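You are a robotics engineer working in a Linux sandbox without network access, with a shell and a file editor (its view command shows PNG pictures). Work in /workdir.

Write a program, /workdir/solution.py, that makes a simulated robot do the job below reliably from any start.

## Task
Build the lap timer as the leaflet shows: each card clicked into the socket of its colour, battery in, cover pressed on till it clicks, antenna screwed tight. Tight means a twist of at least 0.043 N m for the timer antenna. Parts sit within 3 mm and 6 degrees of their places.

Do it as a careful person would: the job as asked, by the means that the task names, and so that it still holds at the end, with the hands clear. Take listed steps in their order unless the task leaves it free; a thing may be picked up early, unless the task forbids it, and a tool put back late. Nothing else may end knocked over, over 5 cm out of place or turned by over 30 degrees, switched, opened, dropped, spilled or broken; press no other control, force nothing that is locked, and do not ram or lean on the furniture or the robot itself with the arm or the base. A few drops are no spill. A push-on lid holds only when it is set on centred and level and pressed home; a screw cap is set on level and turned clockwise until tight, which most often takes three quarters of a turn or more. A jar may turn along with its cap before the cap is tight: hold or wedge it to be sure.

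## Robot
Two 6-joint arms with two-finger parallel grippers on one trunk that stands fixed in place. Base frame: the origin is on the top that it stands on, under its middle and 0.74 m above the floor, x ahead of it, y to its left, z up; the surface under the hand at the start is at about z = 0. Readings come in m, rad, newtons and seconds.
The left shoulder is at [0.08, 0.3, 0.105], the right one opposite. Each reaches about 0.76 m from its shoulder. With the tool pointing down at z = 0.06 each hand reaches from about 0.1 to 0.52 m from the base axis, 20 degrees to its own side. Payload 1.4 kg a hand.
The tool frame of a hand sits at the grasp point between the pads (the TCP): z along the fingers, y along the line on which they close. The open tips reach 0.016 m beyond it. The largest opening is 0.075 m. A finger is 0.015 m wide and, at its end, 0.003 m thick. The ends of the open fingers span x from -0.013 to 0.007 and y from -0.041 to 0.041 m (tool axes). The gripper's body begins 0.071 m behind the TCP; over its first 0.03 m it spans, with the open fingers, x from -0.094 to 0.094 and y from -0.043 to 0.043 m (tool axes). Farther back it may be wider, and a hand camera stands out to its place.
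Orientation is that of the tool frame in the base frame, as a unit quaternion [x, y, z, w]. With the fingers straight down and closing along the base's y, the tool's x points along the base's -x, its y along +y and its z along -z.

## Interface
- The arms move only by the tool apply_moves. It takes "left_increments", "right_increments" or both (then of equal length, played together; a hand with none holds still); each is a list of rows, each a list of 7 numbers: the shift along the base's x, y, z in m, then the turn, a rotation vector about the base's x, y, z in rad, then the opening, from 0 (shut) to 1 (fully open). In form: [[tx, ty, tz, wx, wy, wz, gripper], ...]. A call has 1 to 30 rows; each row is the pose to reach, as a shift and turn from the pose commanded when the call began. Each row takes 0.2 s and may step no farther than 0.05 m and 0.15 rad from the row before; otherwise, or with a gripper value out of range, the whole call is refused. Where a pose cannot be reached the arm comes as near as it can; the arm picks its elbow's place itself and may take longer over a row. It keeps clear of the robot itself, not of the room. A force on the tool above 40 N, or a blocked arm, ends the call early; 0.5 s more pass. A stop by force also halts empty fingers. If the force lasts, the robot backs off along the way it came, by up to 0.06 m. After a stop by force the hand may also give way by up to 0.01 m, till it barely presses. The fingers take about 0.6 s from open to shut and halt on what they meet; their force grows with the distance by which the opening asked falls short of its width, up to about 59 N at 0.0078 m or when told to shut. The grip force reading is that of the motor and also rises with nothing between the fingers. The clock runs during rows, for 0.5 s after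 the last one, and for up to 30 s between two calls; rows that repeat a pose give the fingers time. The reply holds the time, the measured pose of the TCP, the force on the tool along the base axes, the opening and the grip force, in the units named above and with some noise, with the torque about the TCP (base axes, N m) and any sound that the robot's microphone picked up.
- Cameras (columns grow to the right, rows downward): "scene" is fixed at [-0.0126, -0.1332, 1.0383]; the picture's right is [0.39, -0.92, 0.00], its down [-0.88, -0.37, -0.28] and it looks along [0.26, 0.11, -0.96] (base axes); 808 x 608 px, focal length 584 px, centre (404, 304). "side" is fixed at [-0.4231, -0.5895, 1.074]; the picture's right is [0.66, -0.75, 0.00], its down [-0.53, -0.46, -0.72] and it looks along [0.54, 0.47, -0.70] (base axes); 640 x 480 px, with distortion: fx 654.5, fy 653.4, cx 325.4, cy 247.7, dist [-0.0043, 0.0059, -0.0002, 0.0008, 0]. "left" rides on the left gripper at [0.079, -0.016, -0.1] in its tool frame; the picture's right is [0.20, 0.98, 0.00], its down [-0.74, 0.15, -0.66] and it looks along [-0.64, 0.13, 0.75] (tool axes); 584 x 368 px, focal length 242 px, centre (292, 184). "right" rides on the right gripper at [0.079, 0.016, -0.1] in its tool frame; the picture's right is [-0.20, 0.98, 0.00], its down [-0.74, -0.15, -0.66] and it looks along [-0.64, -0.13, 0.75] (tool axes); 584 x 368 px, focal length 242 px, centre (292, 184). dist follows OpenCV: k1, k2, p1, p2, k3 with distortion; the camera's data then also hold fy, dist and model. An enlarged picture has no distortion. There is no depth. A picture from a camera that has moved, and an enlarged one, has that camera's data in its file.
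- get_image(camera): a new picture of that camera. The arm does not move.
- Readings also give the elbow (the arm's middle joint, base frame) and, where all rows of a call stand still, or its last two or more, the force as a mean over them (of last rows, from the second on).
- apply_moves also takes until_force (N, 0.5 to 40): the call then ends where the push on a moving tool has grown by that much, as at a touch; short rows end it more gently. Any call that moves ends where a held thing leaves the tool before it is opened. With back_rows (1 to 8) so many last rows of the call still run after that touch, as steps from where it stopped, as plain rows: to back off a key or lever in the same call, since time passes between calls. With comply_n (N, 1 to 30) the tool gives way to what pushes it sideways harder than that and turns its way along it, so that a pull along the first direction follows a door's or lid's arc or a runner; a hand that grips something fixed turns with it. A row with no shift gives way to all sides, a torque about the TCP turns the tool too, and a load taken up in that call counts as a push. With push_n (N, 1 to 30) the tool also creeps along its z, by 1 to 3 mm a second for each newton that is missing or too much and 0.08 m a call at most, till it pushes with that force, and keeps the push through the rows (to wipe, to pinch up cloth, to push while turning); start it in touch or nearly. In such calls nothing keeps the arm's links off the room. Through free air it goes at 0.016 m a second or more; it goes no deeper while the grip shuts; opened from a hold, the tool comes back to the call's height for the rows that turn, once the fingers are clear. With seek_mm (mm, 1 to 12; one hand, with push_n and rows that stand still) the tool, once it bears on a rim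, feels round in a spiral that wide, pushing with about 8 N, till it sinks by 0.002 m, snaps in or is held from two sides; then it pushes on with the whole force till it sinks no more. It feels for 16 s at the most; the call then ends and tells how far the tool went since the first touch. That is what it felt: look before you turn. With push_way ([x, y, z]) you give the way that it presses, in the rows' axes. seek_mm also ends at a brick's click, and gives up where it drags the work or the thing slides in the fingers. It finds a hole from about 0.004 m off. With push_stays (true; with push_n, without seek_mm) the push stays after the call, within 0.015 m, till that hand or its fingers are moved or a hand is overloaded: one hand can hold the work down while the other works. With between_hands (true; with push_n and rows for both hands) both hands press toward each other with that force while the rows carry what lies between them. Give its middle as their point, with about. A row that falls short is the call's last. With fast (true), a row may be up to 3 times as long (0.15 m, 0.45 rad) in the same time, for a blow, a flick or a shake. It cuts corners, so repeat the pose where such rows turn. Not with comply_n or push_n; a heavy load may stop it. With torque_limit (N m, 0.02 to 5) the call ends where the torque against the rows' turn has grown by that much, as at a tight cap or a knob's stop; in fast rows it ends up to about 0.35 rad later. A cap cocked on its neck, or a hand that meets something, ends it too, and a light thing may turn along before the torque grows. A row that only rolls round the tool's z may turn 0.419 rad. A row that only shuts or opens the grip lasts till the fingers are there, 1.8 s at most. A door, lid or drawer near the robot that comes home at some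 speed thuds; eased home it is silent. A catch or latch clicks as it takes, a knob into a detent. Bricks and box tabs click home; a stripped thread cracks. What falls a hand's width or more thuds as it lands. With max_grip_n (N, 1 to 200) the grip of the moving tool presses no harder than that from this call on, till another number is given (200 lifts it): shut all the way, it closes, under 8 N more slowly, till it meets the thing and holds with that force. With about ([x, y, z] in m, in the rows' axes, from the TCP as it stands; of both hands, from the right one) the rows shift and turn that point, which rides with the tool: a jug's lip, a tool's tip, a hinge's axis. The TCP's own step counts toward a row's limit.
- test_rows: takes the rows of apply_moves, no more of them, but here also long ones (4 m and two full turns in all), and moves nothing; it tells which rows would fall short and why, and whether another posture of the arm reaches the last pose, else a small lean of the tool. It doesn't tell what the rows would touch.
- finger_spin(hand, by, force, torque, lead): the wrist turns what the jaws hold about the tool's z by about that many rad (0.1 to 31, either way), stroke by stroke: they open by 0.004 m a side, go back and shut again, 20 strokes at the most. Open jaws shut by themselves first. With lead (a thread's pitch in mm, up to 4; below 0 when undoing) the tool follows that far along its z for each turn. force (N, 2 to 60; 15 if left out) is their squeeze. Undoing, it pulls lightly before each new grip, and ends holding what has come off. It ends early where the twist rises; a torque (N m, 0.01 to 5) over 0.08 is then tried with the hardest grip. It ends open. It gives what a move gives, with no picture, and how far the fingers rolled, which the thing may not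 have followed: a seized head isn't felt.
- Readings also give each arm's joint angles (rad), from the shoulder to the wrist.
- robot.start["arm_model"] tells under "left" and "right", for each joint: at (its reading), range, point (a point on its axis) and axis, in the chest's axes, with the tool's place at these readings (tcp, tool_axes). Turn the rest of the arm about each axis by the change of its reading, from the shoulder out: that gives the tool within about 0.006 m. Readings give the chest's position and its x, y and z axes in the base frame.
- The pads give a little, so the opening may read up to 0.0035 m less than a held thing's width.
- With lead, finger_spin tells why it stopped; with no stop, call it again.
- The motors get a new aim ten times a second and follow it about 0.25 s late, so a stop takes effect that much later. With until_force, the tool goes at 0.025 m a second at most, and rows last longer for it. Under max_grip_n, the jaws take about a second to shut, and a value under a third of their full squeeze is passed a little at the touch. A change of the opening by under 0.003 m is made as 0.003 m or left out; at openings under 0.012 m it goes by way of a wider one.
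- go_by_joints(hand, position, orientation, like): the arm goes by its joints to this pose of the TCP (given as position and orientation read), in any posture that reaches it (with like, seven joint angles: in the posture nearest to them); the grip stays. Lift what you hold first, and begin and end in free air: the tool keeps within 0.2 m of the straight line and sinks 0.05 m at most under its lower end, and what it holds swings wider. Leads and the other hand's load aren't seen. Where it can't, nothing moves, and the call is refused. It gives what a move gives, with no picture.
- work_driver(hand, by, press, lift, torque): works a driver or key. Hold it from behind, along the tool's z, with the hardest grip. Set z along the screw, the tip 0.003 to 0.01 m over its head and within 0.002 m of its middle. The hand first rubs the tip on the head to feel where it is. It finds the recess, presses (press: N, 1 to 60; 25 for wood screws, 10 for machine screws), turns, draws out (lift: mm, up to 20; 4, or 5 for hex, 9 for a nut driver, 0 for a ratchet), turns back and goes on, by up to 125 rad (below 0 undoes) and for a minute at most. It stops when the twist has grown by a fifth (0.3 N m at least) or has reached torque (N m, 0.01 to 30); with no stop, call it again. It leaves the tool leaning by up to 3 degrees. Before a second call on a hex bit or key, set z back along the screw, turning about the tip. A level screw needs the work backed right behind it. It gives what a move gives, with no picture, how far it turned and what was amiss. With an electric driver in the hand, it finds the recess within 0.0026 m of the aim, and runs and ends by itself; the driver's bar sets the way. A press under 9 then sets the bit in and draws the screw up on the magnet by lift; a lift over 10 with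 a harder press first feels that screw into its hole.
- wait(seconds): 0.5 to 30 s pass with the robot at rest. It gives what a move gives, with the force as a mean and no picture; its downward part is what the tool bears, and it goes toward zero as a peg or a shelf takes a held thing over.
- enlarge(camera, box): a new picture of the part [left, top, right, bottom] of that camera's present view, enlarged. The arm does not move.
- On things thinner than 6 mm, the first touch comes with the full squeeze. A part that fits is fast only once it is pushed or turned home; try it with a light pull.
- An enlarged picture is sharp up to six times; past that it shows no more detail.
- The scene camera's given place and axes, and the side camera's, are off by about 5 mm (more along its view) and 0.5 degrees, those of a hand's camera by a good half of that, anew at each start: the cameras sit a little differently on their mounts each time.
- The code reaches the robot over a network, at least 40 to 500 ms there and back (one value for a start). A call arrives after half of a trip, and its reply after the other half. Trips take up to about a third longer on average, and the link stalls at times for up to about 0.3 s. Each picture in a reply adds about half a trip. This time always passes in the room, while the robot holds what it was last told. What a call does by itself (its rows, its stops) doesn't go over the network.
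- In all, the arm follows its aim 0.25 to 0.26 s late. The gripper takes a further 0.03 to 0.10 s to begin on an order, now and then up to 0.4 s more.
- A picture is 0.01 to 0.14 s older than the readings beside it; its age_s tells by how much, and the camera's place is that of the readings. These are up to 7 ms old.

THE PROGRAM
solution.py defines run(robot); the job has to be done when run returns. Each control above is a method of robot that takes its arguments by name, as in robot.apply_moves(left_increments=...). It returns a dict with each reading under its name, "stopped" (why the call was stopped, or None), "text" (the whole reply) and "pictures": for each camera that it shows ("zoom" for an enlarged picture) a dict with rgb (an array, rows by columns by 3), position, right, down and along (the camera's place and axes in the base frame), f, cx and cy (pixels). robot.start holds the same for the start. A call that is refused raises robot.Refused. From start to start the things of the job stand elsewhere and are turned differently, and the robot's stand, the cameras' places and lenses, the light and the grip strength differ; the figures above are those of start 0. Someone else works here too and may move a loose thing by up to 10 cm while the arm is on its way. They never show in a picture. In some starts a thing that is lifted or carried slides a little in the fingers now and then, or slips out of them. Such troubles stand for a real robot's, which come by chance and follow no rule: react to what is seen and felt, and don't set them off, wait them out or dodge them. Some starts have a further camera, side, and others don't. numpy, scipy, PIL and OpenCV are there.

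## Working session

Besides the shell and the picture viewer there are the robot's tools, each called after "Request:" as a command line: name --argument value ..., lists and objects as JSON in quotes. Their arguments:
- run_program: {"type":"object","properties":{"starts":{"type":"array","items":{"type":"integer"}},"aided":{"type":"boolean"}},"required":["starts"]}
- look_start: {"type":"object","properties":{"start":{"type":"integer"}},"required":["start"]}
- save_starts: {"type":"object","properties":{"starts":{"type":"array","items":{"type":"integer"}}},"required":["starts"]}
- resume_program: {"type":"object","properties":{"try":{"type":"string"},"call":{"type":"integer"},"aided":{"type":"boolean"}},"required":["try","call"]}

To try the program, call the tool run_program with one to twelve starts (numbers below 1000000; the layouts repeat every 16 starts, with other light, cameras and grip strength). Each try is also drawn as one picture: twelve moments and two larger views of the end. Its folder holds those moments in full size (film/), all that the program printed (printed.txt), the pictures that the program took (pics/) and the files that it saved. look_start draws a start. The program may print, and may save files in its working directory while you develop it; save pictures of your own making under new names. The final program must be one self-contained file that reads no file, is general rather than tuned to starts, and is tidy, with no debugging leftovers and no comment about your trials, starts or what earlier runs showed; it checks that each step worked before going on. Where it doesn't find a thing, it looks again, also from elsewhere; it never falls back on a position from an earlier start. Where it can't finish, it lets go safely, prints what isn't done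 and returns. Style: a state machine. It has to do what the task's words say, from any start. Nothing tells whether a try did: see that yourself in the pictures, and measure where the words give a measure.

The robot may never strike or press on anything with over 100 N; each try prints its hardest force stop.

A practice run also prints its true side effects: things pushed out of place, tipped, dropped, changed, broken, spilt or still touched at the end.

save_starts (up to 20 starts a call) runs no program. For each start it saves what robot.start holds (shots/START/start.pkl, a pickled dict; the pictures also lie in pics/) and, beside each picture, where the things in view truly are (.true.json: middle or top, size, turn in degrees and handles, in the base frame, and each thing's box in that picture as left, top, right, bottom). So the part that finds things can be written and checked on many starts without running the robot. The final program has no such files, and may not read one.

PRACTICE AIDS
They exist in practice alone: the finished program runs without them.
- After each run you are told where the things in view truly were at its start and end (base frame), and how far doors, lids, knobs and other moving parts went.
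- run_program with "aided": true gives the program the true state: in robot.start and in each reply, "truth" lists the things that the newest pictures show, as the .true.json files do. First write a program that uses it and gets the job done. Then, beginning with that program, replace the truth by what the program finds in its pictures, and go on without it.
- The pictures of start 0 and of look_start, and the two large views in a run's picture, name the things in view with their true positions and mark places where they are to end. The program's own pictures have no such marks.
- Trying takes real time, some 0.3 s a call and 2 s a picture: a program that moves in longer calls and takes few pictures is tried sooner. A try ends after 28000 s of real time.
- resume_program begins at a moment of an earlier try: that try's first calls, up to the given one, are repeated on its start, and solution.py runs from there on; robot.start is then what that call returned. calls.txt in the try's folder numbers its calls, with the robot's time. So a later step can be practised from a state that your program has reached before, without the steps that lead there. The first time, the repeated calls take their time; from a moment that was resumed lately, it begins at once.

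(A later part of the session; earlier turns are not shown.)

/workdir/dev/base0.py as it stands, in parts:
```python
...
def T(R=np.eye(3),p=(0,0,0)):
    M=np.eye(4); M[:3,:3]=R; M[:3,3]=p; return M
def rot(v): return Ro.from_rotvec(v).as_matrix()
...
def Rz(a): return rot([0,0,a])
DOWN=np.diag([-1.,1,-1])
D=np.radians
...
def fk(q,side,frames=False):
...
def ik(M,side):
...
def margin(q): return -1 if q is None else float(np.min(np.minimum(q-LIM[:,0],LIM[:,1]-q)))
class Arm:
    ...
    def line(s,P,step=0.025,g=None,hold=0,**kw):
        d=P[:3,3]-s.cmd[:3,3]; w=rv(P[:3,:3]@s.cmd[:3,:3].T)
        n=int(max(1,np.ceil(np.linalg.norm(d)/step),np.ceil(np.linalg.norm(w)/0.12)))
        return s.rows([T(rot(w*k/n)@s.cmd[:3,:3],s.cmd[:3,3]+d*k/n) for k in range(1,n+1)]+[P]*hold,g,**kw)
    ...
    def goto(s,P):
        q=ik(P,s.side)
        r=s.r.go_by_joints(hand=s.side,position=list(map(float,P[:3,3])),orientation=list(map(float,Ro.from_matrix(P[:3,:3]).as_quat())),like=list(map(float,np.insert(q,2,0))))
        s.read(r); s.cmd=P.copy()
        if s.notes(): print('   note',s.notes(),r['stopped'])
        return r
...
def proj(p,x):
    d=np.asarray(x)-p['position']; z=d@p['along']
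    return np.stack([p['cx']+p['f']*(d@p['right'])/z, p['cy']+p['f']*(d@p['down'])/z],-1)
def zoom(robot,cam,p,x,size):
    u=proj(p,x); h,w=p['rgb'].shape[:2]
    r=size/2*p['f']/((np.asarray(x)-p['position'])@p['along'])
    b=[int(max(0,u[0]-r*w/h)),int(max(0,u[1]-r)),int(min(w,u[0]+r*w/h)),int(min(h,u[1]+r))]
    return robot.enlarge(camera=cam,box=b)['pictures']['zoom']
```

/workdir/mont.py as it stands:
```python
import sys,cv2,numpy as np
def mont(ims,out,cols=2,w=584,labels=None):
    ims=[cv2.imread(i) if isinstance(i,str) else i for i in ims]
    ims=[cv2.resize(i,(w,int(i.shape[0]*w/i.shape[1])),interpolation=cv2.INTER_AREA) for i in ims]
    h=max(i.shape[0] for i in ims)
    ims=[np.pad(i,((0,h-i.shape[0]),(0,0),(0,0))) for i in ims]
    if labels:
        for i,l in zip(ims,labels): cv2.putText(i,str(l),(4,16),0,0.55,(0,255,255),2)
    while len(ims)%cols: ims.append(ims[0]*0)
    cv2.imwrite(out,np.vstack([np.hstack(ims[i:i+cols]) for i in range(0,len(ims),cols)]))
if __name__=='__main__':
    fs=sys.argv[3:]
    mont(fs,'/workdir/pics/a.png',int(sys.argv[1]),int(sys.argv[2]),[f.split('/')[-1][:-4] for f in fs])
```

Request:
run_program --starts '[13]'

```text
start 13: the program ran to its end; ended at 41 s after 44 calls; force stops 0; side effects: none; picture: runs/005_start13/film.png
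truly, at the start (base frame, m): timer battery middle [0.45, -0.06, 0.011], turned -178.0 degrees; red receiver card middle [0.455, 0.138, 0.006], turned 38.0 degrees; yellow receiver card middle [0.381, -0.025, 0.006], turned 103.0 degrees; green receiver card middle [0.445, 0.267, 0.006], turned -5.0 degrees; blue receiver card middle [0.156, -0.055, 0.006], turned -57.0 degrees; white controller card middle [0.385, 0.063, 0.006], turned 71.0 degrees; timer cover middle [0.386, -0.2, 0.019], turned -35.0 degrees; timer antenna middle [0.375, 0.356, 0.045], turned -90.0 degrees; black thumb nut middle [0.325, -0.306, 0.11], turned -90.0 degrees; card holder middle [0.375, 0.26, 0.007], turned -90.0 degrees; propeller guard middle [0.325, -0.388, 0.111], turned -90.0 degrees; spinner nut middle [0.325, -0.388, 0.086], turned -90.0 degrees; broken red propeller middle [0.334, -0.382, 0.071], turned -145.0 degrees; black thumb nut middle [0.325, -0.47, 0.11], turned -90.0 degrees; lap timer leaflet middle [0.622, 0.118, 0.133], turned -86.0 degrees; thrust rig leaflet middle [0.624, -0.52, 0.133], turned -90.0 degrees
truly, at the end (base frame, m): timer battery middle [0.45, -0.06, 0.011], turned -178.0 degrees; red receiver card middle [0.455, 0.138, 0.006], turned 38.0 degrees; yellow receiver card middle [0.381, -0.025, 0.006], turned 103.0 degrees; green receiver card middle [0.445, 0.267, 0.006], turned -5.0 degrees; blue receiver card middle [0.156, -0.055, 0.006], turned -57.0 degrees; white controller card middle [0.385, 0.063, 0.006], turned 71.0 degrees; timer cover middle [0.386, -0.2, 0.019], turned -35.0 degrees; timer antenna middle [0.375, 0.356, 0.045], turned -90.0 degrees; black thumb nut middle [0.325, -0.306, 0.11], turned -90.0 degrees; propeller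 guard middle [0.325, -0.388, 0.111], turned -90.0 degrees; spinner nut middle [0.325, -0.388, 0.086], turned -90.0 degrees; broken red propeller middle [0.334, -0.382, 0.071], turned -145.0 degrees; black thumb nut middle [0.325, -0.47, 0.11], turned -90.0 degrees; card holder middle [0.375, 0.26, 0.007], turned -90.0 degrees; thrust rig leaflet middle [0.624, -0.52, 0.133], turned -90.0 degrees; lap timer leaflet middle [0.622, 0.118, 0.133], turned -86.0 degrees
  1.1  0.4  0.   0.2 -0.5] [-1.4  0.6 -0.1]
0 1 [1.2 0.  0.3] [-2.2  1.1  0.7  0.   0.1 -0.5] [-1.4  0.5  0.1]
0 1 [ 0.1 -0.1 -0.2] [-3.1  1.   0.5  0.   0.1 -0.5] [-1.5  0.7 -1.1]
0 1 [ 1.  -0.6 -0.5] [-3.1  0.4  0.   0.   0.1 -0.5] [-1.4  0.8  0.1]
0 -1 [-0.1 -0.1  0.1] [-2.2  0.3  0.1  0.   0.1 -0.5] [ 0.2  1.3 -0.8]
0 -1 [0. 0. 0.] [-1.2  0.3  0.1  0.   0.1 -0.5] [-0.6  0.2 -0.1]
0 -1 [-0.1 -0.1  0.1] [-0.3  0.2  0.2  0.   0.1 -0.5] [-0.1 -1.   0.5]
0 -1 [-0.2 -0.6 -0.1] [ 0.5 -0.4  0.1  0.   0.1 -0.5] [ 0.6 -0.2 -0.6]
0 -1 [-0.7  0.4 -0.5] [ 0.8  0.  -0.4  0.1  0.2 -0.5] [ 1.9 -0.9 -0.1]
0 -1 [-1.4  0.8 -1.3] [ 0.4  0.8 -1.7  0.2  0.3 -0.5] [ 2.  -0.6  0.7]
0 5 [2.2 0.1 1. ] [-2.4  0.9 -0.7  0.1  0.2 -0.2] [-1.2  1.3 -0.3]
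0 -5 [-0.9 -0.6 -0.4] [ 1.7  0.3 -1.1  0.   0.2 -0.3] [ 1.6 -1.2  0.4]
1 1 [-0.2  0.5 -0.4] [ 1.5 -0.2 -1.5  0.1  0.3 -0.3] [ 2.7 -1.3  0.9]
1 1 [-0.3  1.3 -0.1] [ 1.2  0.1 -1.6  0.1  0.3 -0.1] [ 3.1 -1.2  0.6]
1 1 [-0.1 -0.1 -0.1] [ 1.1 -1.  -1.7  0.1  0.3 -0.1] [ 1.4 -0.8 -0.4]
1 1 [-0.9  1.2  0.2] [ 0.2 -0.8 -1.5  0.2  0.3 -0.1] [ 1.9 -1.3  0.6]
1 -1 [-0.1 -0.3 -0.1] [ 0.1 -0.1 -1.6  0.2  0.3 -0.1] [ 1.5 -0.3 -0.7]
1 -1 [-0.8 -0.8  0.1] [-0.7  0.1 -1.5  0.2  0.5 -0.3] [-1.1  0.4 -0.7]
1 -1 [-0.1 -0.2  0. ] [-0.8  0.9 -1.5  0.2  0.5 -0.3] [-0.1  1.7 -1.2]
1 -1 [ 0.1 -0.1  0. ] [-0.7  1.8 -1.5  0.2  0.3 -0.2] [ 0.4  0.6 -0.9]
1 -1 [-0.2 -0.4 -0.1] [-0.9  2.4 -1.6  0.1  0.3 -0.2] [-0.2  1.  -0.5]
1 -1 [ 0.3 -0.5  0.9] [-0.6  2.9 -0.7  0.1  0.2 -0.2] [-0.9  1.3 -0.1]
1 5 [ 0.8  1.1 -0.2] [ 0.2 -1.  -0.9  0.1  0.2 -0.1] [ 1.4 -1.3  0.3]
1 -5 [-0.8 -1.4  0.2] [-0.6  2.6 -0.7  0.1  0.2 -0.2] [-1.4  1.9 -1.7]
2 1 [ 0.3 -0.4  1.2] [-0.3  2.2 -0.5  0.   0.1 -0.2] [-0.1  1.2 -1.2]
2 1 [ 0.2 -0.2  0.8] [-0.1  2.  -0.7  0.   0.1 -0.2] [-0.6  2.  -0.9]
2 1 [-0.5 -0.4  0.7] [-0.6  1.6 -1.   0.   0.1 -0.3] [-1.   0.5 -0.7]
2 1 [ 0.5 -0.2  1. ] [-0.1  1.4 -1.  -0.1  0.1 -0.3] [-1.1  1.1 -0.5]
2 -1 [-0.6 -0.5 -0.1] [-0.7  0.9 -0.1 -0.1  0.  -0.3] [-0.6  1.3 -1.2]
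2 -1 [ 0.3  0.  -0.1] [-0.4  0.9  0.8 -0.1  0.  -0.3] [-0.6  0.7  0. ]
2 -1 [ 0.7 -0.7  0. ] [ 0.3  0.2  1.8 -0.2 -0.1 -0.3] [0.  0.8 0.8]
2 -1 [ 0.1  0.2 -0.9] [ 0.4  0.4  1.9 -0.2 -0.2 -0.3] [-0.3  0.  -0.4]
2 -1 [-0.1 -0.1 -0.8] [ 0.3  0.3  2.1 -0.2 -0.2 -0.3] [ 1.4 -0.8  0.2]
2 -1 [ 0.6 -0.1 -0.3] [ 0.9  0.2  2.8 -0.3 -0.2 -0.2] [ 0.1 -0.1  1.2]
2 5 [-2.   1.3  1. ] [-1.1  1.5 -1.2  0.1  0.2 -0.2] [-1.   1.3 -0.8]
2 -5 [ 1.8 -1.6 -0.6] [ 0.7 -0.1  3.2 -0.3 -0.2 -0.3] [ 0.8 -0.7  0.6]
```

```bash
cd /workdir; head -8 runs/005_start13/printed.txt; python3 mont.py 2 808 runs/005_start13/pics/*zoom.png
```

```text
[0. 0. 0. 0. 0. 0.]
[ 0.8845 -0.1342  2.2124 -0.5075  1.6699 -1.5708]
[ 1.3 -2.2 -0.5 -0.3  0.4 -0.5] [ 0.881 -0.126  2.206 -0.508  1.658 -1.562] [ 0.8814 -0.1264  2.2044 -0.5053  1.6587 -1.5622]
[ 0.7384 -0.1695  2.0646 -0.3244  1.5238  0.    ]
[ 0.4 -1.1 -6.6  0.6  0.4  0.4] [ 0.744 -0.162  2.073 -0.326  1.536 -0.003] [ 0.744  -0.162   2.0722 -0.3262  1.5357 -0.0027]
[-2.1  0.4  1.6 -0.1 -0.1 -0.7]
0 1 [ 0.7  0.7 -1.2] [-2.4  1.1  0.4  0.   0.2 -0.5] [-1.4  0.6 -0.1]
0 1 [1.2 0.  0.3] [-2.2  1.1  0.7  0.   0.1 -0.5] [-1.4  0.5  0.1]
```

View /workdir/pics/a.png

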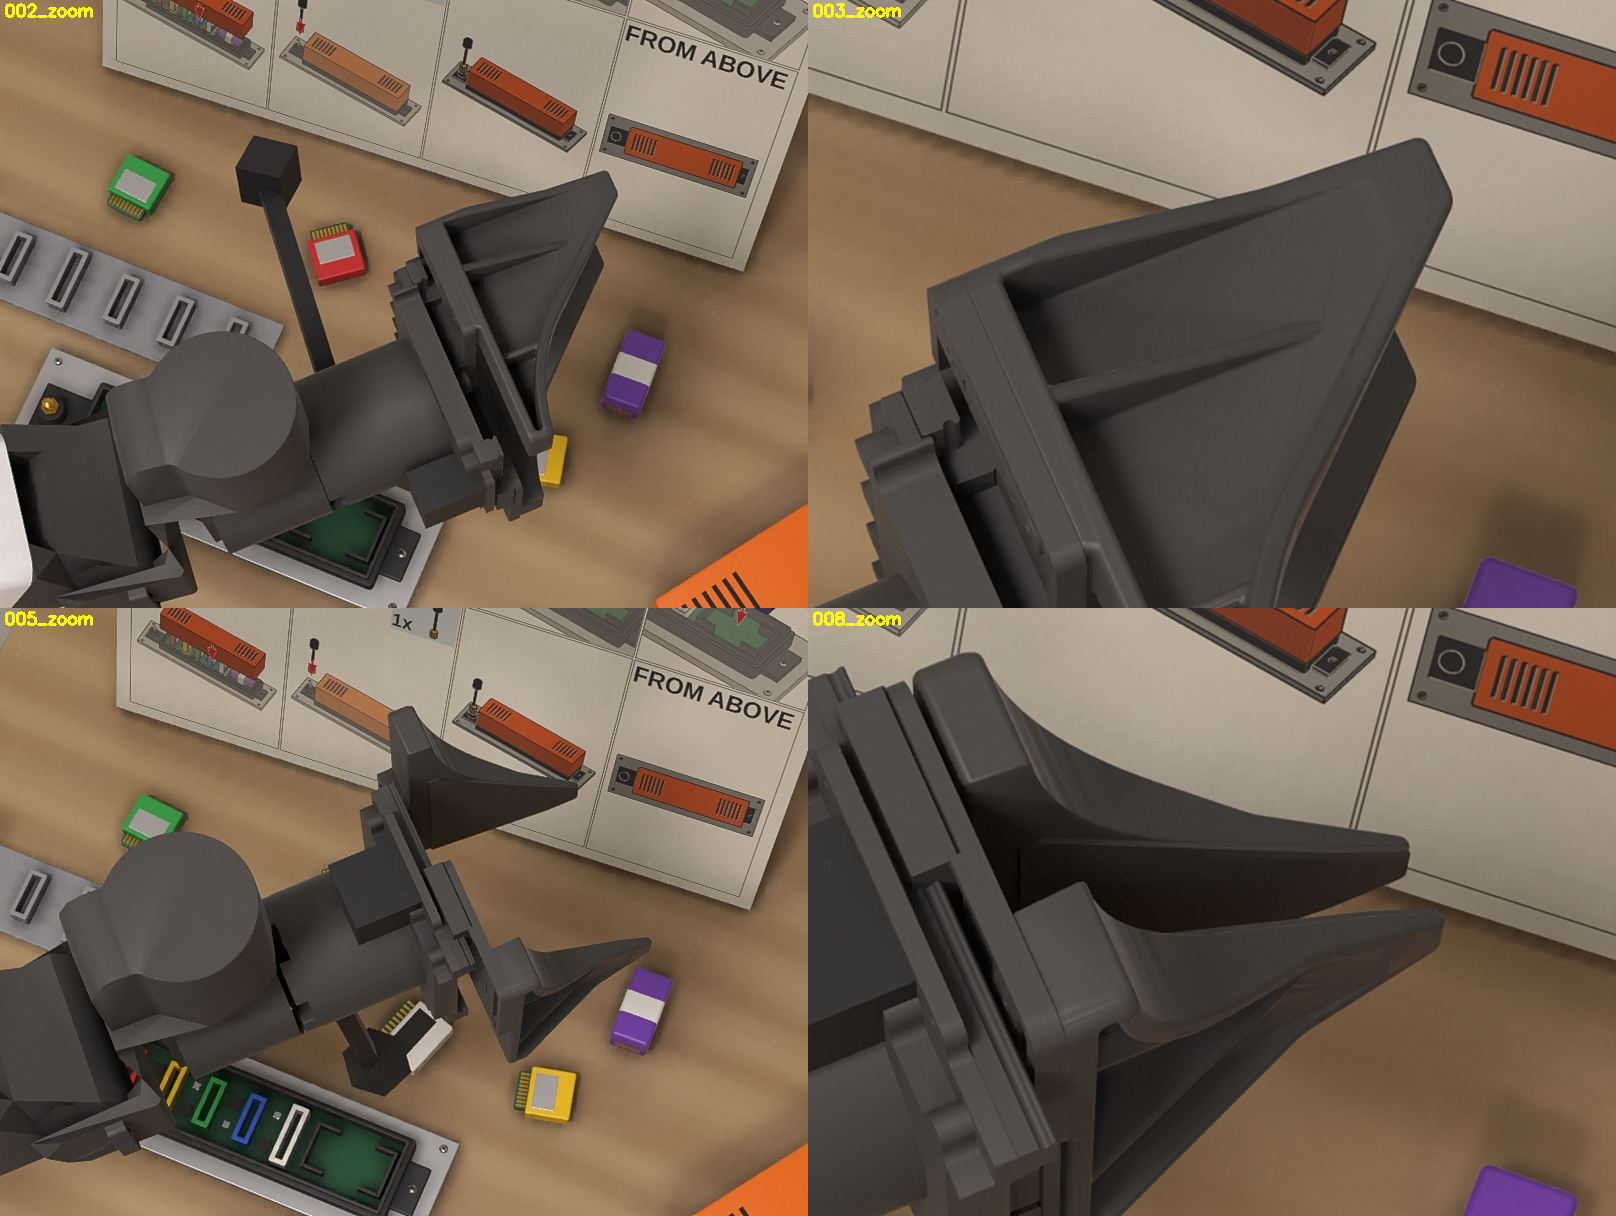

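```bash
cd /workdir/dev; cat > e2.py <<'EOF'
def run(robot):
    L=Arm(robot,'left'); sc=robot.start['pictures']['scene']
    out=[]
    def keep(tag,p): out.append(dict(tag=tag,pic=p,q=L.q.copy(),pose=L.pose.copy(),w=L.width))
    C=np.array([0.251,0.28,0.01])
    L.goto(fk([-1.2,-0.6,1.9,1.2,1.57,0],'left'))
    for y in (-0.075,0,0.075): keep('scene',zoom(robot,'scene',sc,C+[0,y,0],0.13))
    keep('scene',zoom(robot,'scene',sc,C,0.3))
    for t in robot.start['truth']:
        if t['name'] in('timer cover','card holder'): keep(t['name'],zoom(robot,'scene',sc,t['centre'],0.24))
        if t['name'] in('white controller card','red receiver card','timer battery','timer antenna'): keep(t['name'],zoom(robot,'scene',sc,t['centre'],0.1))
    L.goto(T(DOWN,[0.3,0.25,0.14]))
    rng=np.random.default_rng(1); n=0
    along=np.array([-0.64,0.13,0.75]); cam=np.array([0.079,-0.016,-0.1])
    while n<40:
        R=rot(np.r_[rng.normal(0,0.4,2),0])@Rz(rng.uniform(-2.2,1.8))@DOWN
        look=np.array([-0.35,0.1,0.93])
        d=rng.uniform(0.2,0.3)
        p=C+[0,rng.uniform(-0.03,0.03),0]-R@(cam+look*d)
        P=T(R,p); q=ik(P,'left')
        if margin(q)<0.08 or p[2]<0.125 or p[0]>0.42 or np.hypot(*p[:2])<0.22: continue
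        pts=P@np.array([[0.1,0,-0.1,1],[-0.095,0.06,-0.06,1],[-0.095,-0.06,-0.06,1],[-0.044,0,-0.24,1]]).T
        if pts[2].min()<0.14 or pts[0].max()>0.5 or np.hypot(pts[0],pts[1]).min()<0.2: continue
        try: L.goto(P)
        except robot.Refused as e: print(e); continue
        n+=1
        keep('hand',robot.get_image(camera='left')['pictures']['left'])
        keep('handzoom',robot.enlarge(camera='left',box=[110,0,474,229])['pictures']['zoom'])
    pickle.dump(out,open('data.pkl','wb'))
EOF
cat base0.py e2.py > ../solution.py
python3 - <<'EOF'
import pickle,cv2,numpy as np
from base0 import *
ims=[]
for i in (7,13):
    p=pickle.load(open(f'../shots/{i}/start.pkl','rb'))['pictures']['scene']
    xs,ys=np.meshgrid(np.arange(0.5,0,-0.001),np.arange(0.55,-0.1,-0.001),indexing='ij')
    u=proj(p,np.stack([xs,ys,xs*0+0.01],-1)).astype(np.float32)
    im=cv2.remap(p['rgb'],u[...,0]-.5,u[...,1]-.5,cv2.INTER_CUBIC)[...,::-1].copy()
    for k in range(0,700,50): cv2.line(im,(k,0),(k,500),(255,255,0),1); cv2.line(im,(0,k),(700,k),(255,255,0),1)
    ims.append(im)
cv2.imwrite('../pics/a.png',np.hstack(ims))
EOF
```

```text
(no output)
```

View /workdir/pics/a.png

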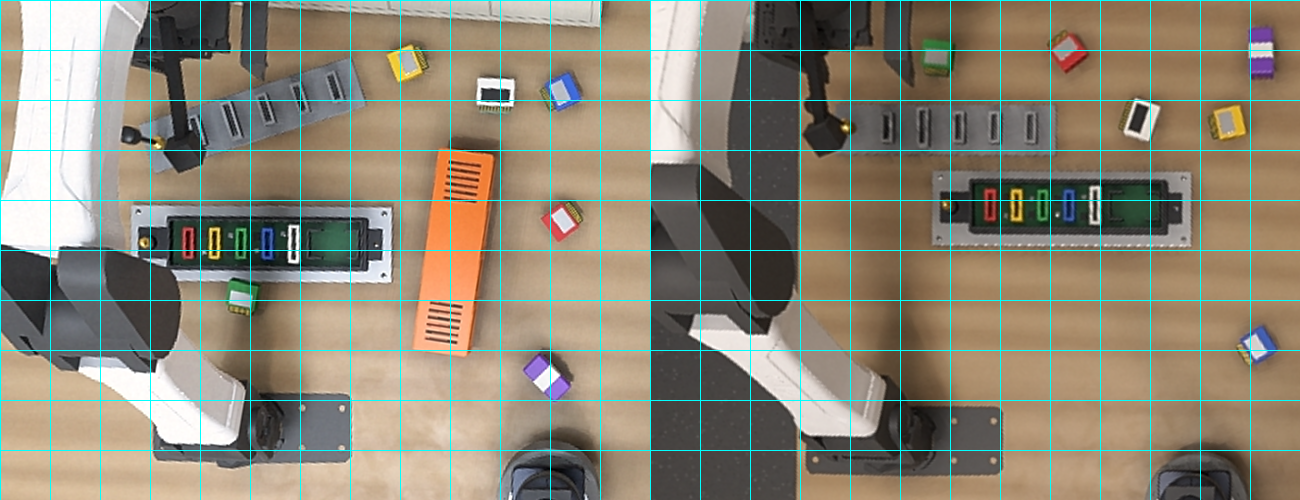

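Request:
run_program --starts '[7]' --aided true

```text
start 7: the program ran to its end; ended at 86 s after 132 calls; force stops 0; side effects: none; picture: runs/006_start7/film.png
truly, at the start (base frame, m): timer battery middle [0.114, 0.003, 0.011], turned 45.0 degrees; red receiver card middle [0.271, -0.011, 0.006], turned -53.0 degrees; yellow receiver card middle [0.427, 0.144, 0.006], turned -67.0 degrees; green receiver card middle [0.191, 0.308, 0.008], turned 169.0 degrees; blue receiver card middle [0.398, -0.007, 0.006], turned -65.0 degrees; white controller card middle [0.394, 0.057, 0.006], turned 178.0 degrees; timer cover middle [0.238, 0.095, 0.019], turned -7.0 degrees; timer antenna middle [0.344, 0.393, 0.045], turned -72.0 degrees; card holder middle [0.374, 0.301, 0.007], turned -72.0 degrees; black thumb nut middle [0.275, -0.32, 0.11], turned -90.0 degrees; propeller guard middle [0.275, -0.238, 0.111], turned -90.0 degrees; broken red propeller middle [0.284, -0.232, 0.071], turned -145.0 degrees; black thumb nut middle [0.275, -0.156, 0.11], turned -90.0 degrees; thrust rig leaflet middle [0.574, -0.37, 0.133], turned -90.0 degrees; lap timer leaflet middle [0.572, 0.158, 0.133], turned -93.0 degrees; scrap tray middle [0.34, -0.56, 0.015], turned -90.0 degrees
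truly, at the end (base frame, m): timer battery middle [0.114, 0.003, 0.011], turned 45.0 degrees; red receiver card middle [0.271, -0.011, 0.006], turned -53.0 degrees; yellow receiver card middle [0.427, 0.144, 0.006], turned -67.0 degrees; green receiver card middle [0.191, 0.308, 0.008], turned 169.0 degrees; blue receiver card middle [0.398, -0.007, 0.006], turned -65.0 degrees; white controller card middle [0.394, 0.057, 0.006], turned 178.0 degrees; timer cover middle [0.238, 0.095, 0.019], turned -7.0 degrees; timer antenna middle [0.344, 0.393, 0.045], turned -72.0 degrees; black thumb nut middle [0.275, -0.32, 0.11], turned -90.0 degrees; propeller guard middle [0.275, -0.238, 0.111], turned -90.0 degrees; broken red propeller middle [0.284, -0.232, 0.071], turned -145.0 degrees; black thumb nut middle [0.275, -0.156, 0.11], turned -90.0 degrees; thrust rig leaflet middle [0.574, -0.37, 0.133], turned -90.0 degrees; card holder middle [0.374, 0.301, 0.007], turned -72.0 degrees; scrap tray middle [0.34, -0.56, 0.015], turned -90.0 degrees; lap timer leaflet middle [0.572, 0.158, 0.133], turned -93.0 degrees
```

```bash
cd /workdir; ls runs/006_start7; cat runs/006_start7/printed.txt | head; P=runs/006_start7/pics; python3 mont.py 2 808 $(ls $P/*zoom.png | head -3) $(ls $P/*zoom.png | sed -n 5p)
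```

```text
calls.txt
data.pkl
film
film.png
pics
printed.txt
solution.py
```

View /workdir/pics/a.png

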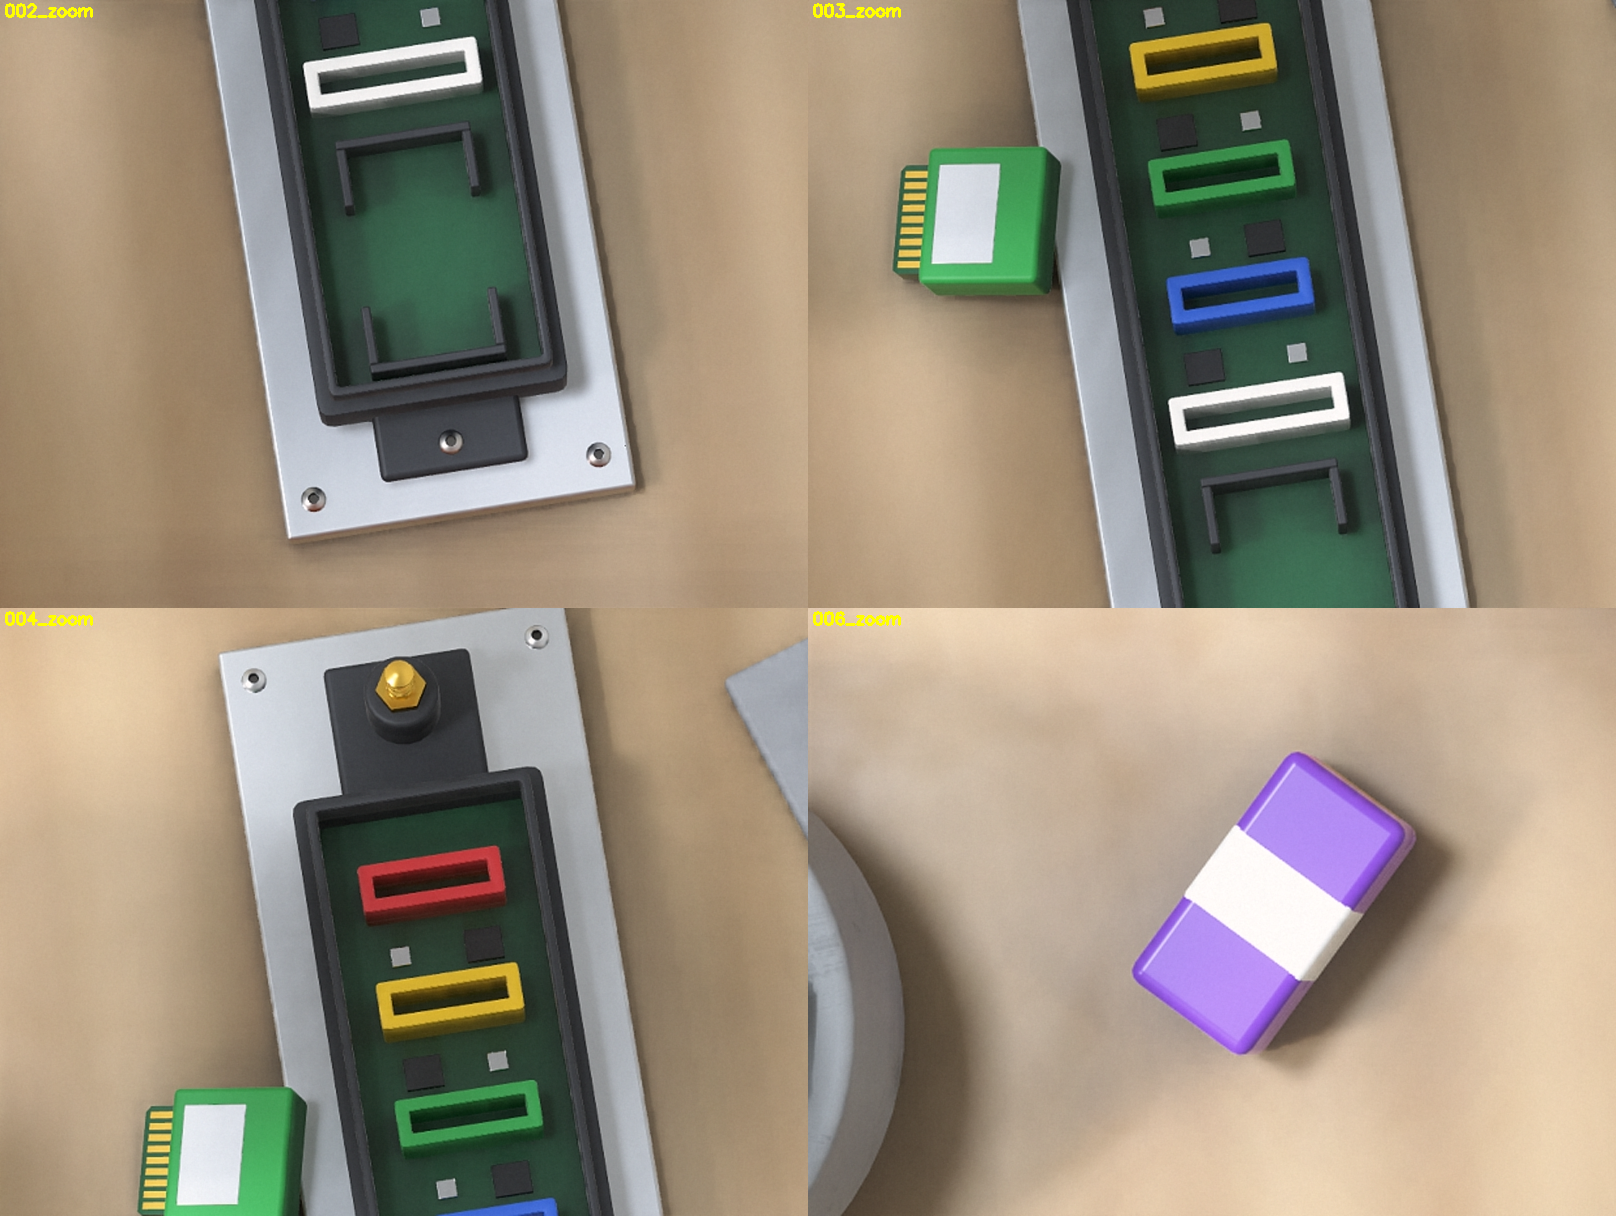

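```bash
cd /workdir; cat > dev/rect.py <<'EOF'
from base0 import *
def rect(p,M,xr,yr,res,grid=0.005):
    # image of plane z=0 of frame M; columns = x, rows = -y
    xs,ys=np.meshgrid(np.arange(xr[0],xr[1],res)+res/2,np.arange(yr[1],yr[0],-res)-res/2)
    X=np.stack([xs,ys,xs*0],-1)@M[:3,:3].T+M[:3,3]
    u=proj(p,X).astype(np.float32)
    im=cv2.remap(p['rgb'],u[...,0]-.5,u[...,1]-.5,cv2.INTER_CUBIC)[...,::-1].copy()
    if grid:
        ov=im.copy()
        for k in range(int(np.ceil(xr[0]/grid)),int(xr[1]/grid)+1):
            c=int(round((k*grid-xr[0])/res)); cv2.line(ov,(c,0),(c,im.shape[0]),(255,255,0),1)
            if k%2==0: cv2.putText(im,str(round(k*grid*1000)),(c+2,12),0,0.4,(0,0,0),1);cv2.putText(ov,str(round(k*grid*1000)),(c+2,12),0,0.4,(0,0,0),1)
        for k in range(int(np.ceil(yr[0]/grid)),int(yr[1]/grid)+1):
            c=int(round((yr[1]-k*grid)/res)); cv2.line(ov,(0,c),(im.shape[1],c),(255,255,0),1)
            if k%2==0: cv2.putText(im,str(round(k*grid*1000)),(2,c-2),0,0.4,(0,0,0),1);cv2.putText(ov,str(round(k*grid*1000)),(2,c-2),0,0.4,(0,0,0),1)
        im=cv2.addWeighted(im,0.7,ov,0.3,0)
    return im
EOF
P=runs/006_start7/pics; python3 mont.py 3 540 $(ls $P/*zoom.png | sed -n '6,10p;11,17p')
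```

```text
(no output)
```

View /workdir/pics/a.png

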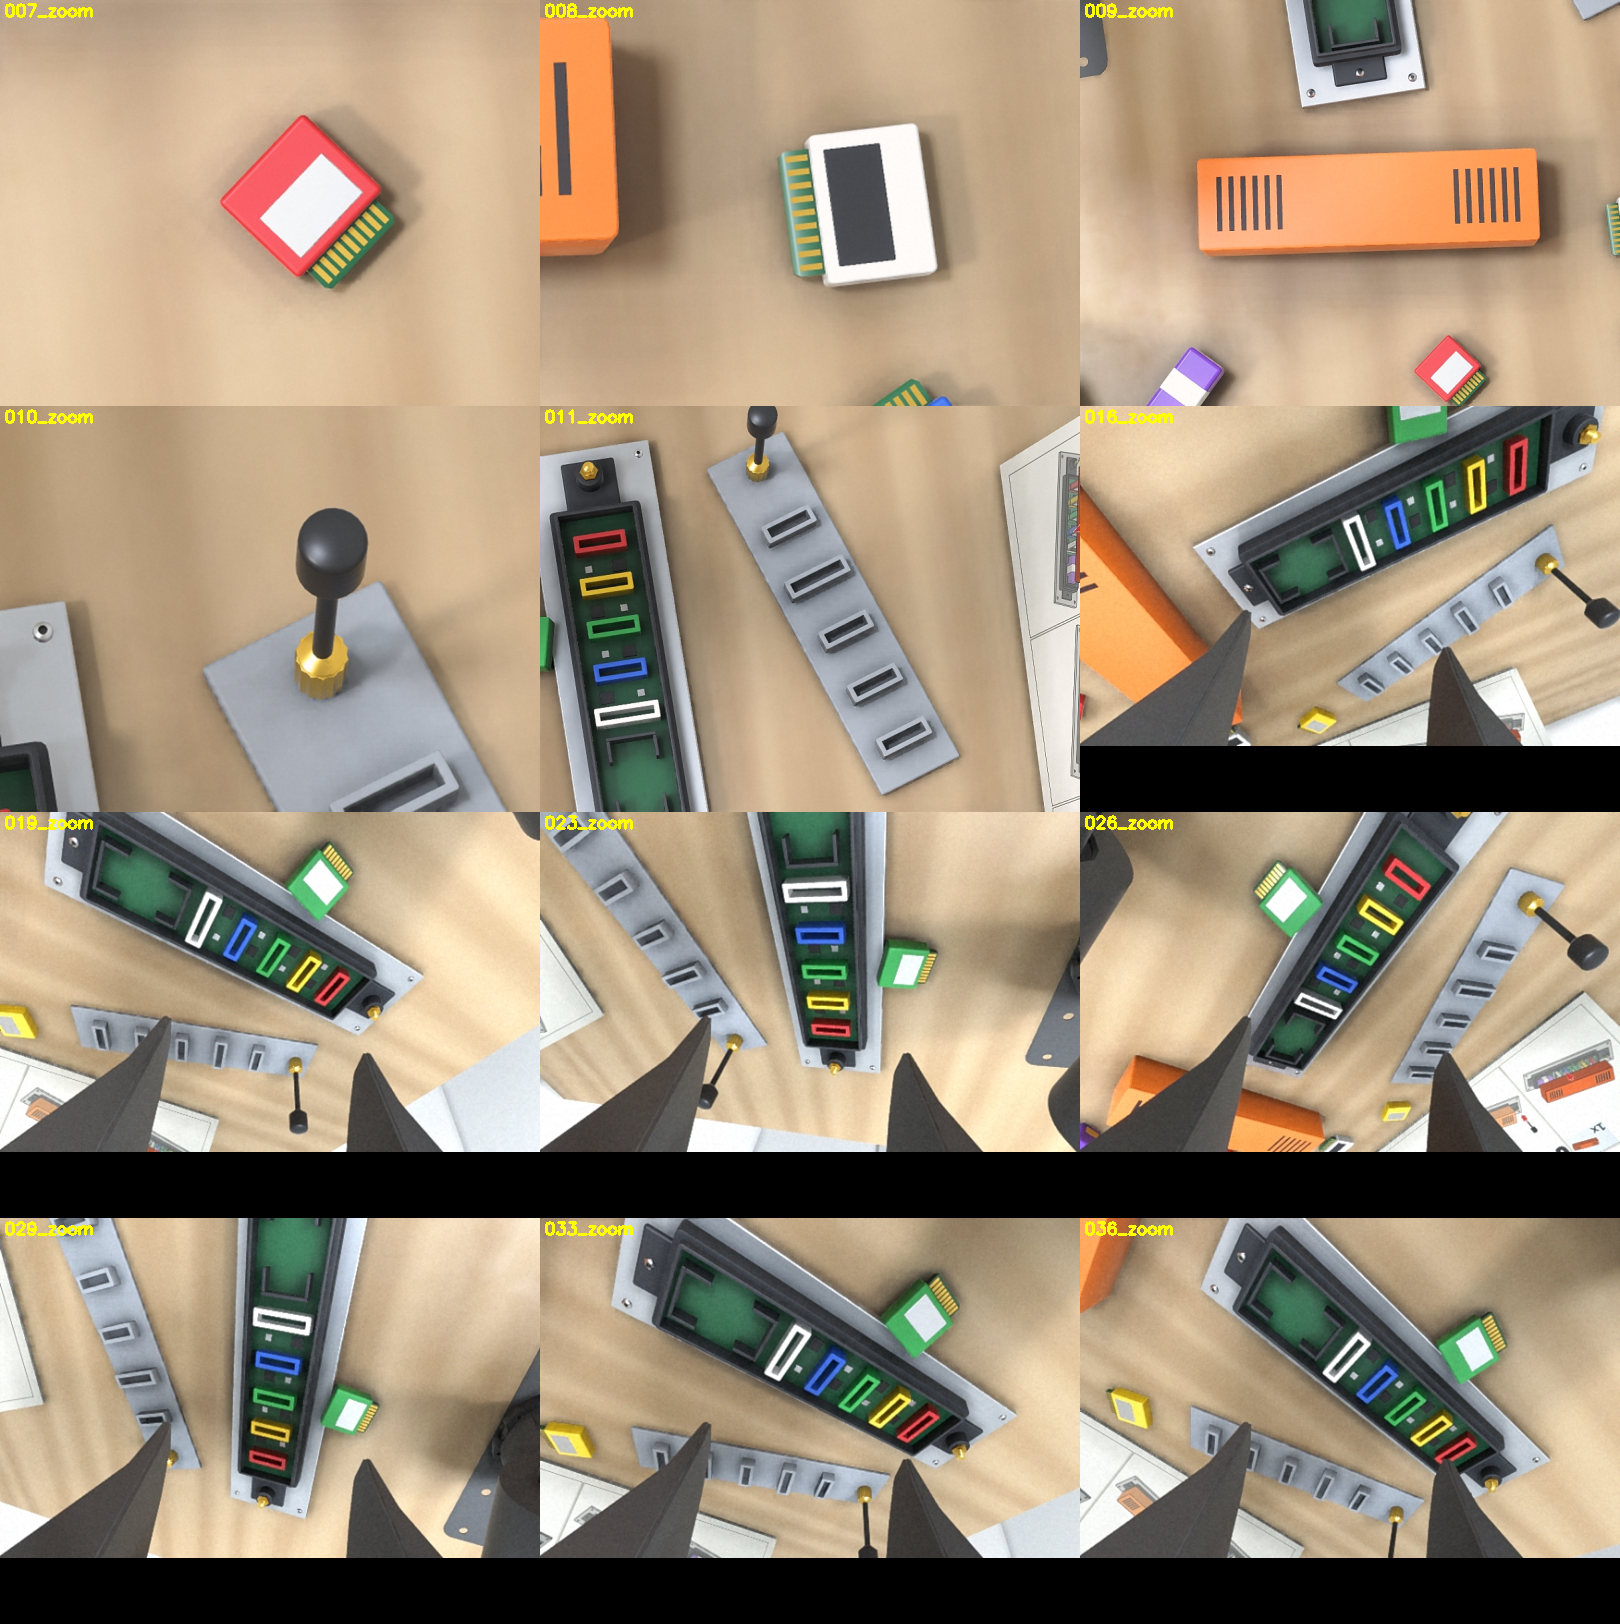

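```bash
cd /workdir/dev; python3 - <<'EOF'
from rect import *
d=pickle.load(open('../runs/006_start7/data.pkl','rb'))
print([e['tag'] for e in d[:11]])
def back(p,u,z):
    r=p['along']+p['right']*(u[0]-p['cx'])/p['f']+p['down']*(u[1]-p['cy'])/p['f']
    return p['position']+r*(z-p['position'][2])/r[2]
a=[back(d[0]['pic'],u,0.006) for u in [(313.5,498.5),(599,454.5)]]+[back(d[2]['pic'],u,0.006) for u in [(254,72),(537,28.5)]]
print(np.array(a)); c=np.mean(a,0); 
ax=(a[2]+a[3]-a[0]-a[1]); yaw=np.arctan2(ax[1],ax[0]); print(c,np.degrees(yaw))
ims=[]
for z in (0.004,0.02):
  M=T(Rz(yaw+np.pi),[c[0],c[1],z])
  parts=[rect(d[2]['pic'],M,(-0.135,-0.04),(-0.045,0.045),1/6000),rect(d[1]['pic'],M,(-0.04,0.04),(-0.045,0.045),1/6000),rect(d[0]['pic'],M,(0.04,0.135),(-0.045,0.045),1/6000)]
  h=min(i.shape[0] for i in parts)
  ims.append(np.hstack([i[:h] for i in parts]))
cv2.imwrite('../pics/a.png',np.vstack(ims))
EOF
```

```text
['scene', 'scene', 'scene', 'scene', 'timer battery', 'red receiver card', 'white controller card', 'timer cover', 'timer antenna', 'card holder', 'hand']
[[0.2246 0.1678 0.006 ]
 [0.2869 0.1672 0.006 ]
 [0.2267 0.4145 0.006 ]
 [0.2889 0.4141 0.006 ]]
[0.2568 0.2909 0.006 ] 89.52731371959165
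```

View /workdir/pics/a.png

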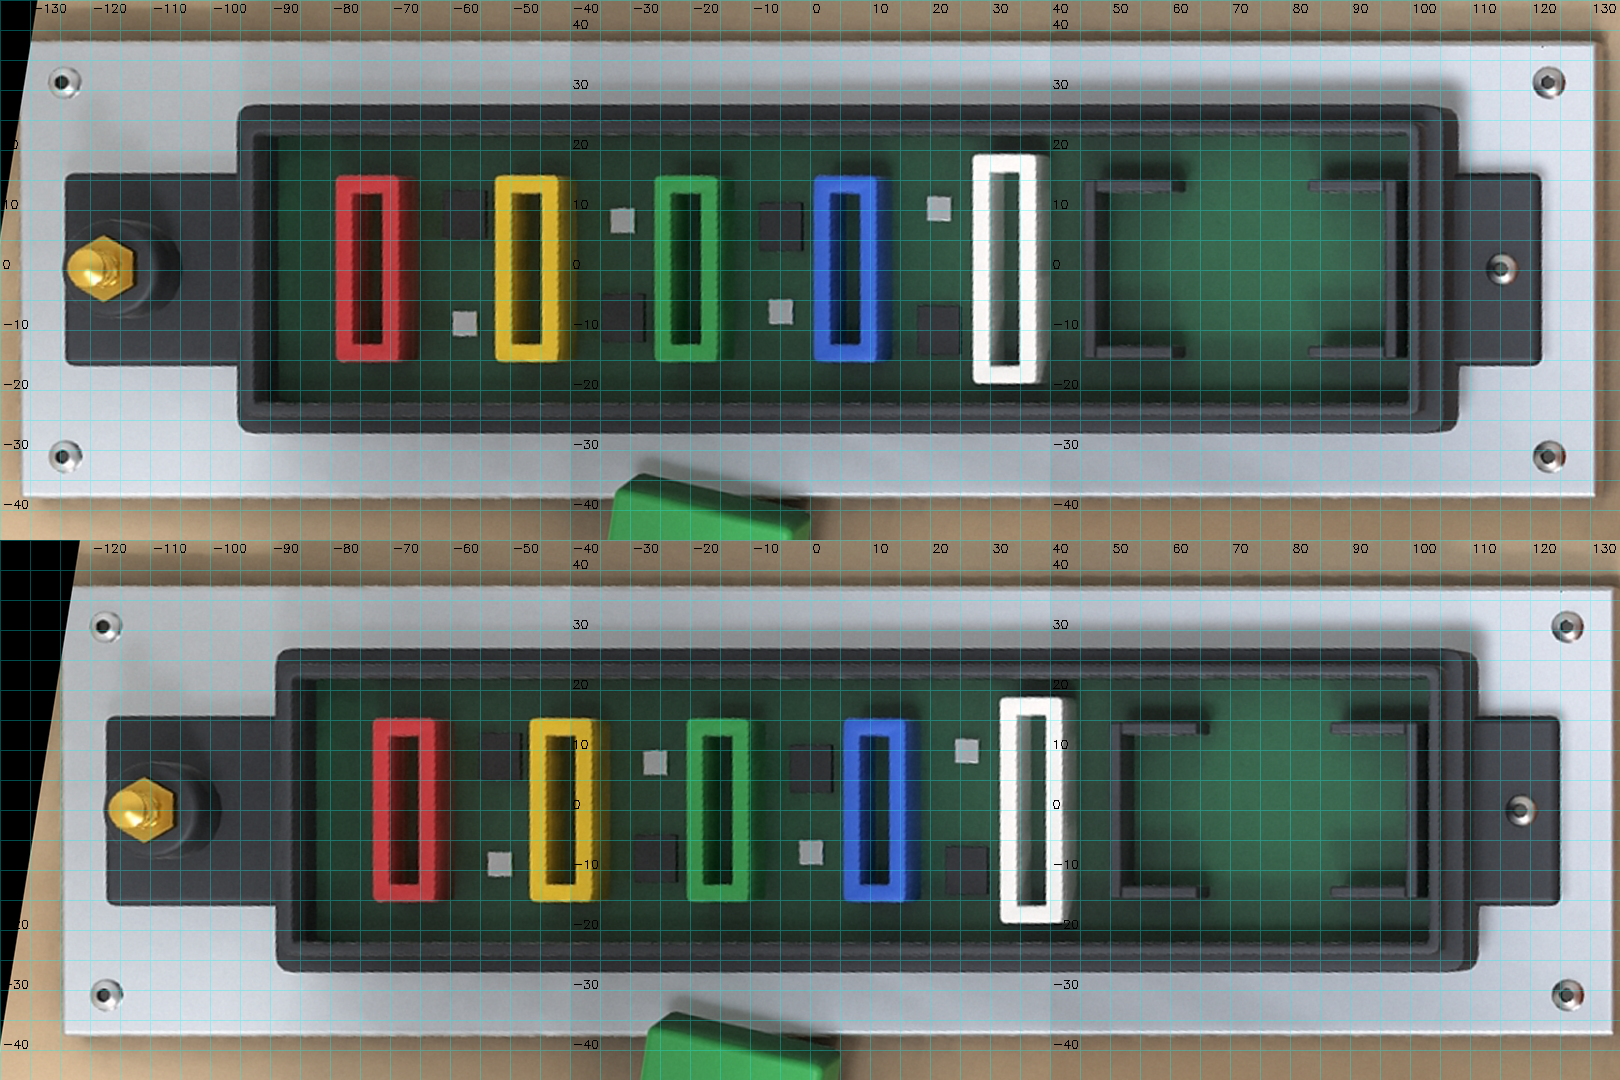

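```bash
cd /workdir/dev; python3 - <<'EOF'
from rect import *
d=pickle.load(open('../runs/006_start7/data.pkl','rb'))
def back(p,u,z):
    r=p['along']+p['right']*(u[0]-p['cx'])/p['f']+p['down']*(u[1]-p['cy'])/p['f']
    return p['position']+r*(z-p['position'][2])/r[2]
k=808/540
ims=[]
for i,u,z,yaw in [(5,(301*k,196*k),0.011,-53.5),(6,(332*k,203*k),0.011,177.5),(4,(462,294),0.022,44.5)]:
    c=back(d[i]['pic'],u,z); print(c)
    ims.append(rect(d[i]['pic'],T(Rz(D(yaw)),c),(-0.027,0.027),(-0.025,0.025),1/10000))
c=back(d[7]['pic'],(288*k,197*k),0.037); print(c)
cv=rect(d[7]['pic'],T(Rz(D(-7.5)),c),(-0.108,0.108),(-0.035,0.035),1/7500)
top=np.hstack(ims)
cv2.imwrite('../pics/a.png',np.vstack([top,cv2.resize(cv,(top.shape[1],cv.shape[0]))]))
EOF
```

```text
[ 0.2781 -0.0099  0.011 ]
[0.408  0.0551 0.011 ]
[0.1237 0.0034 0.022 ]
[0.248  0.0955 0.037 ]
```

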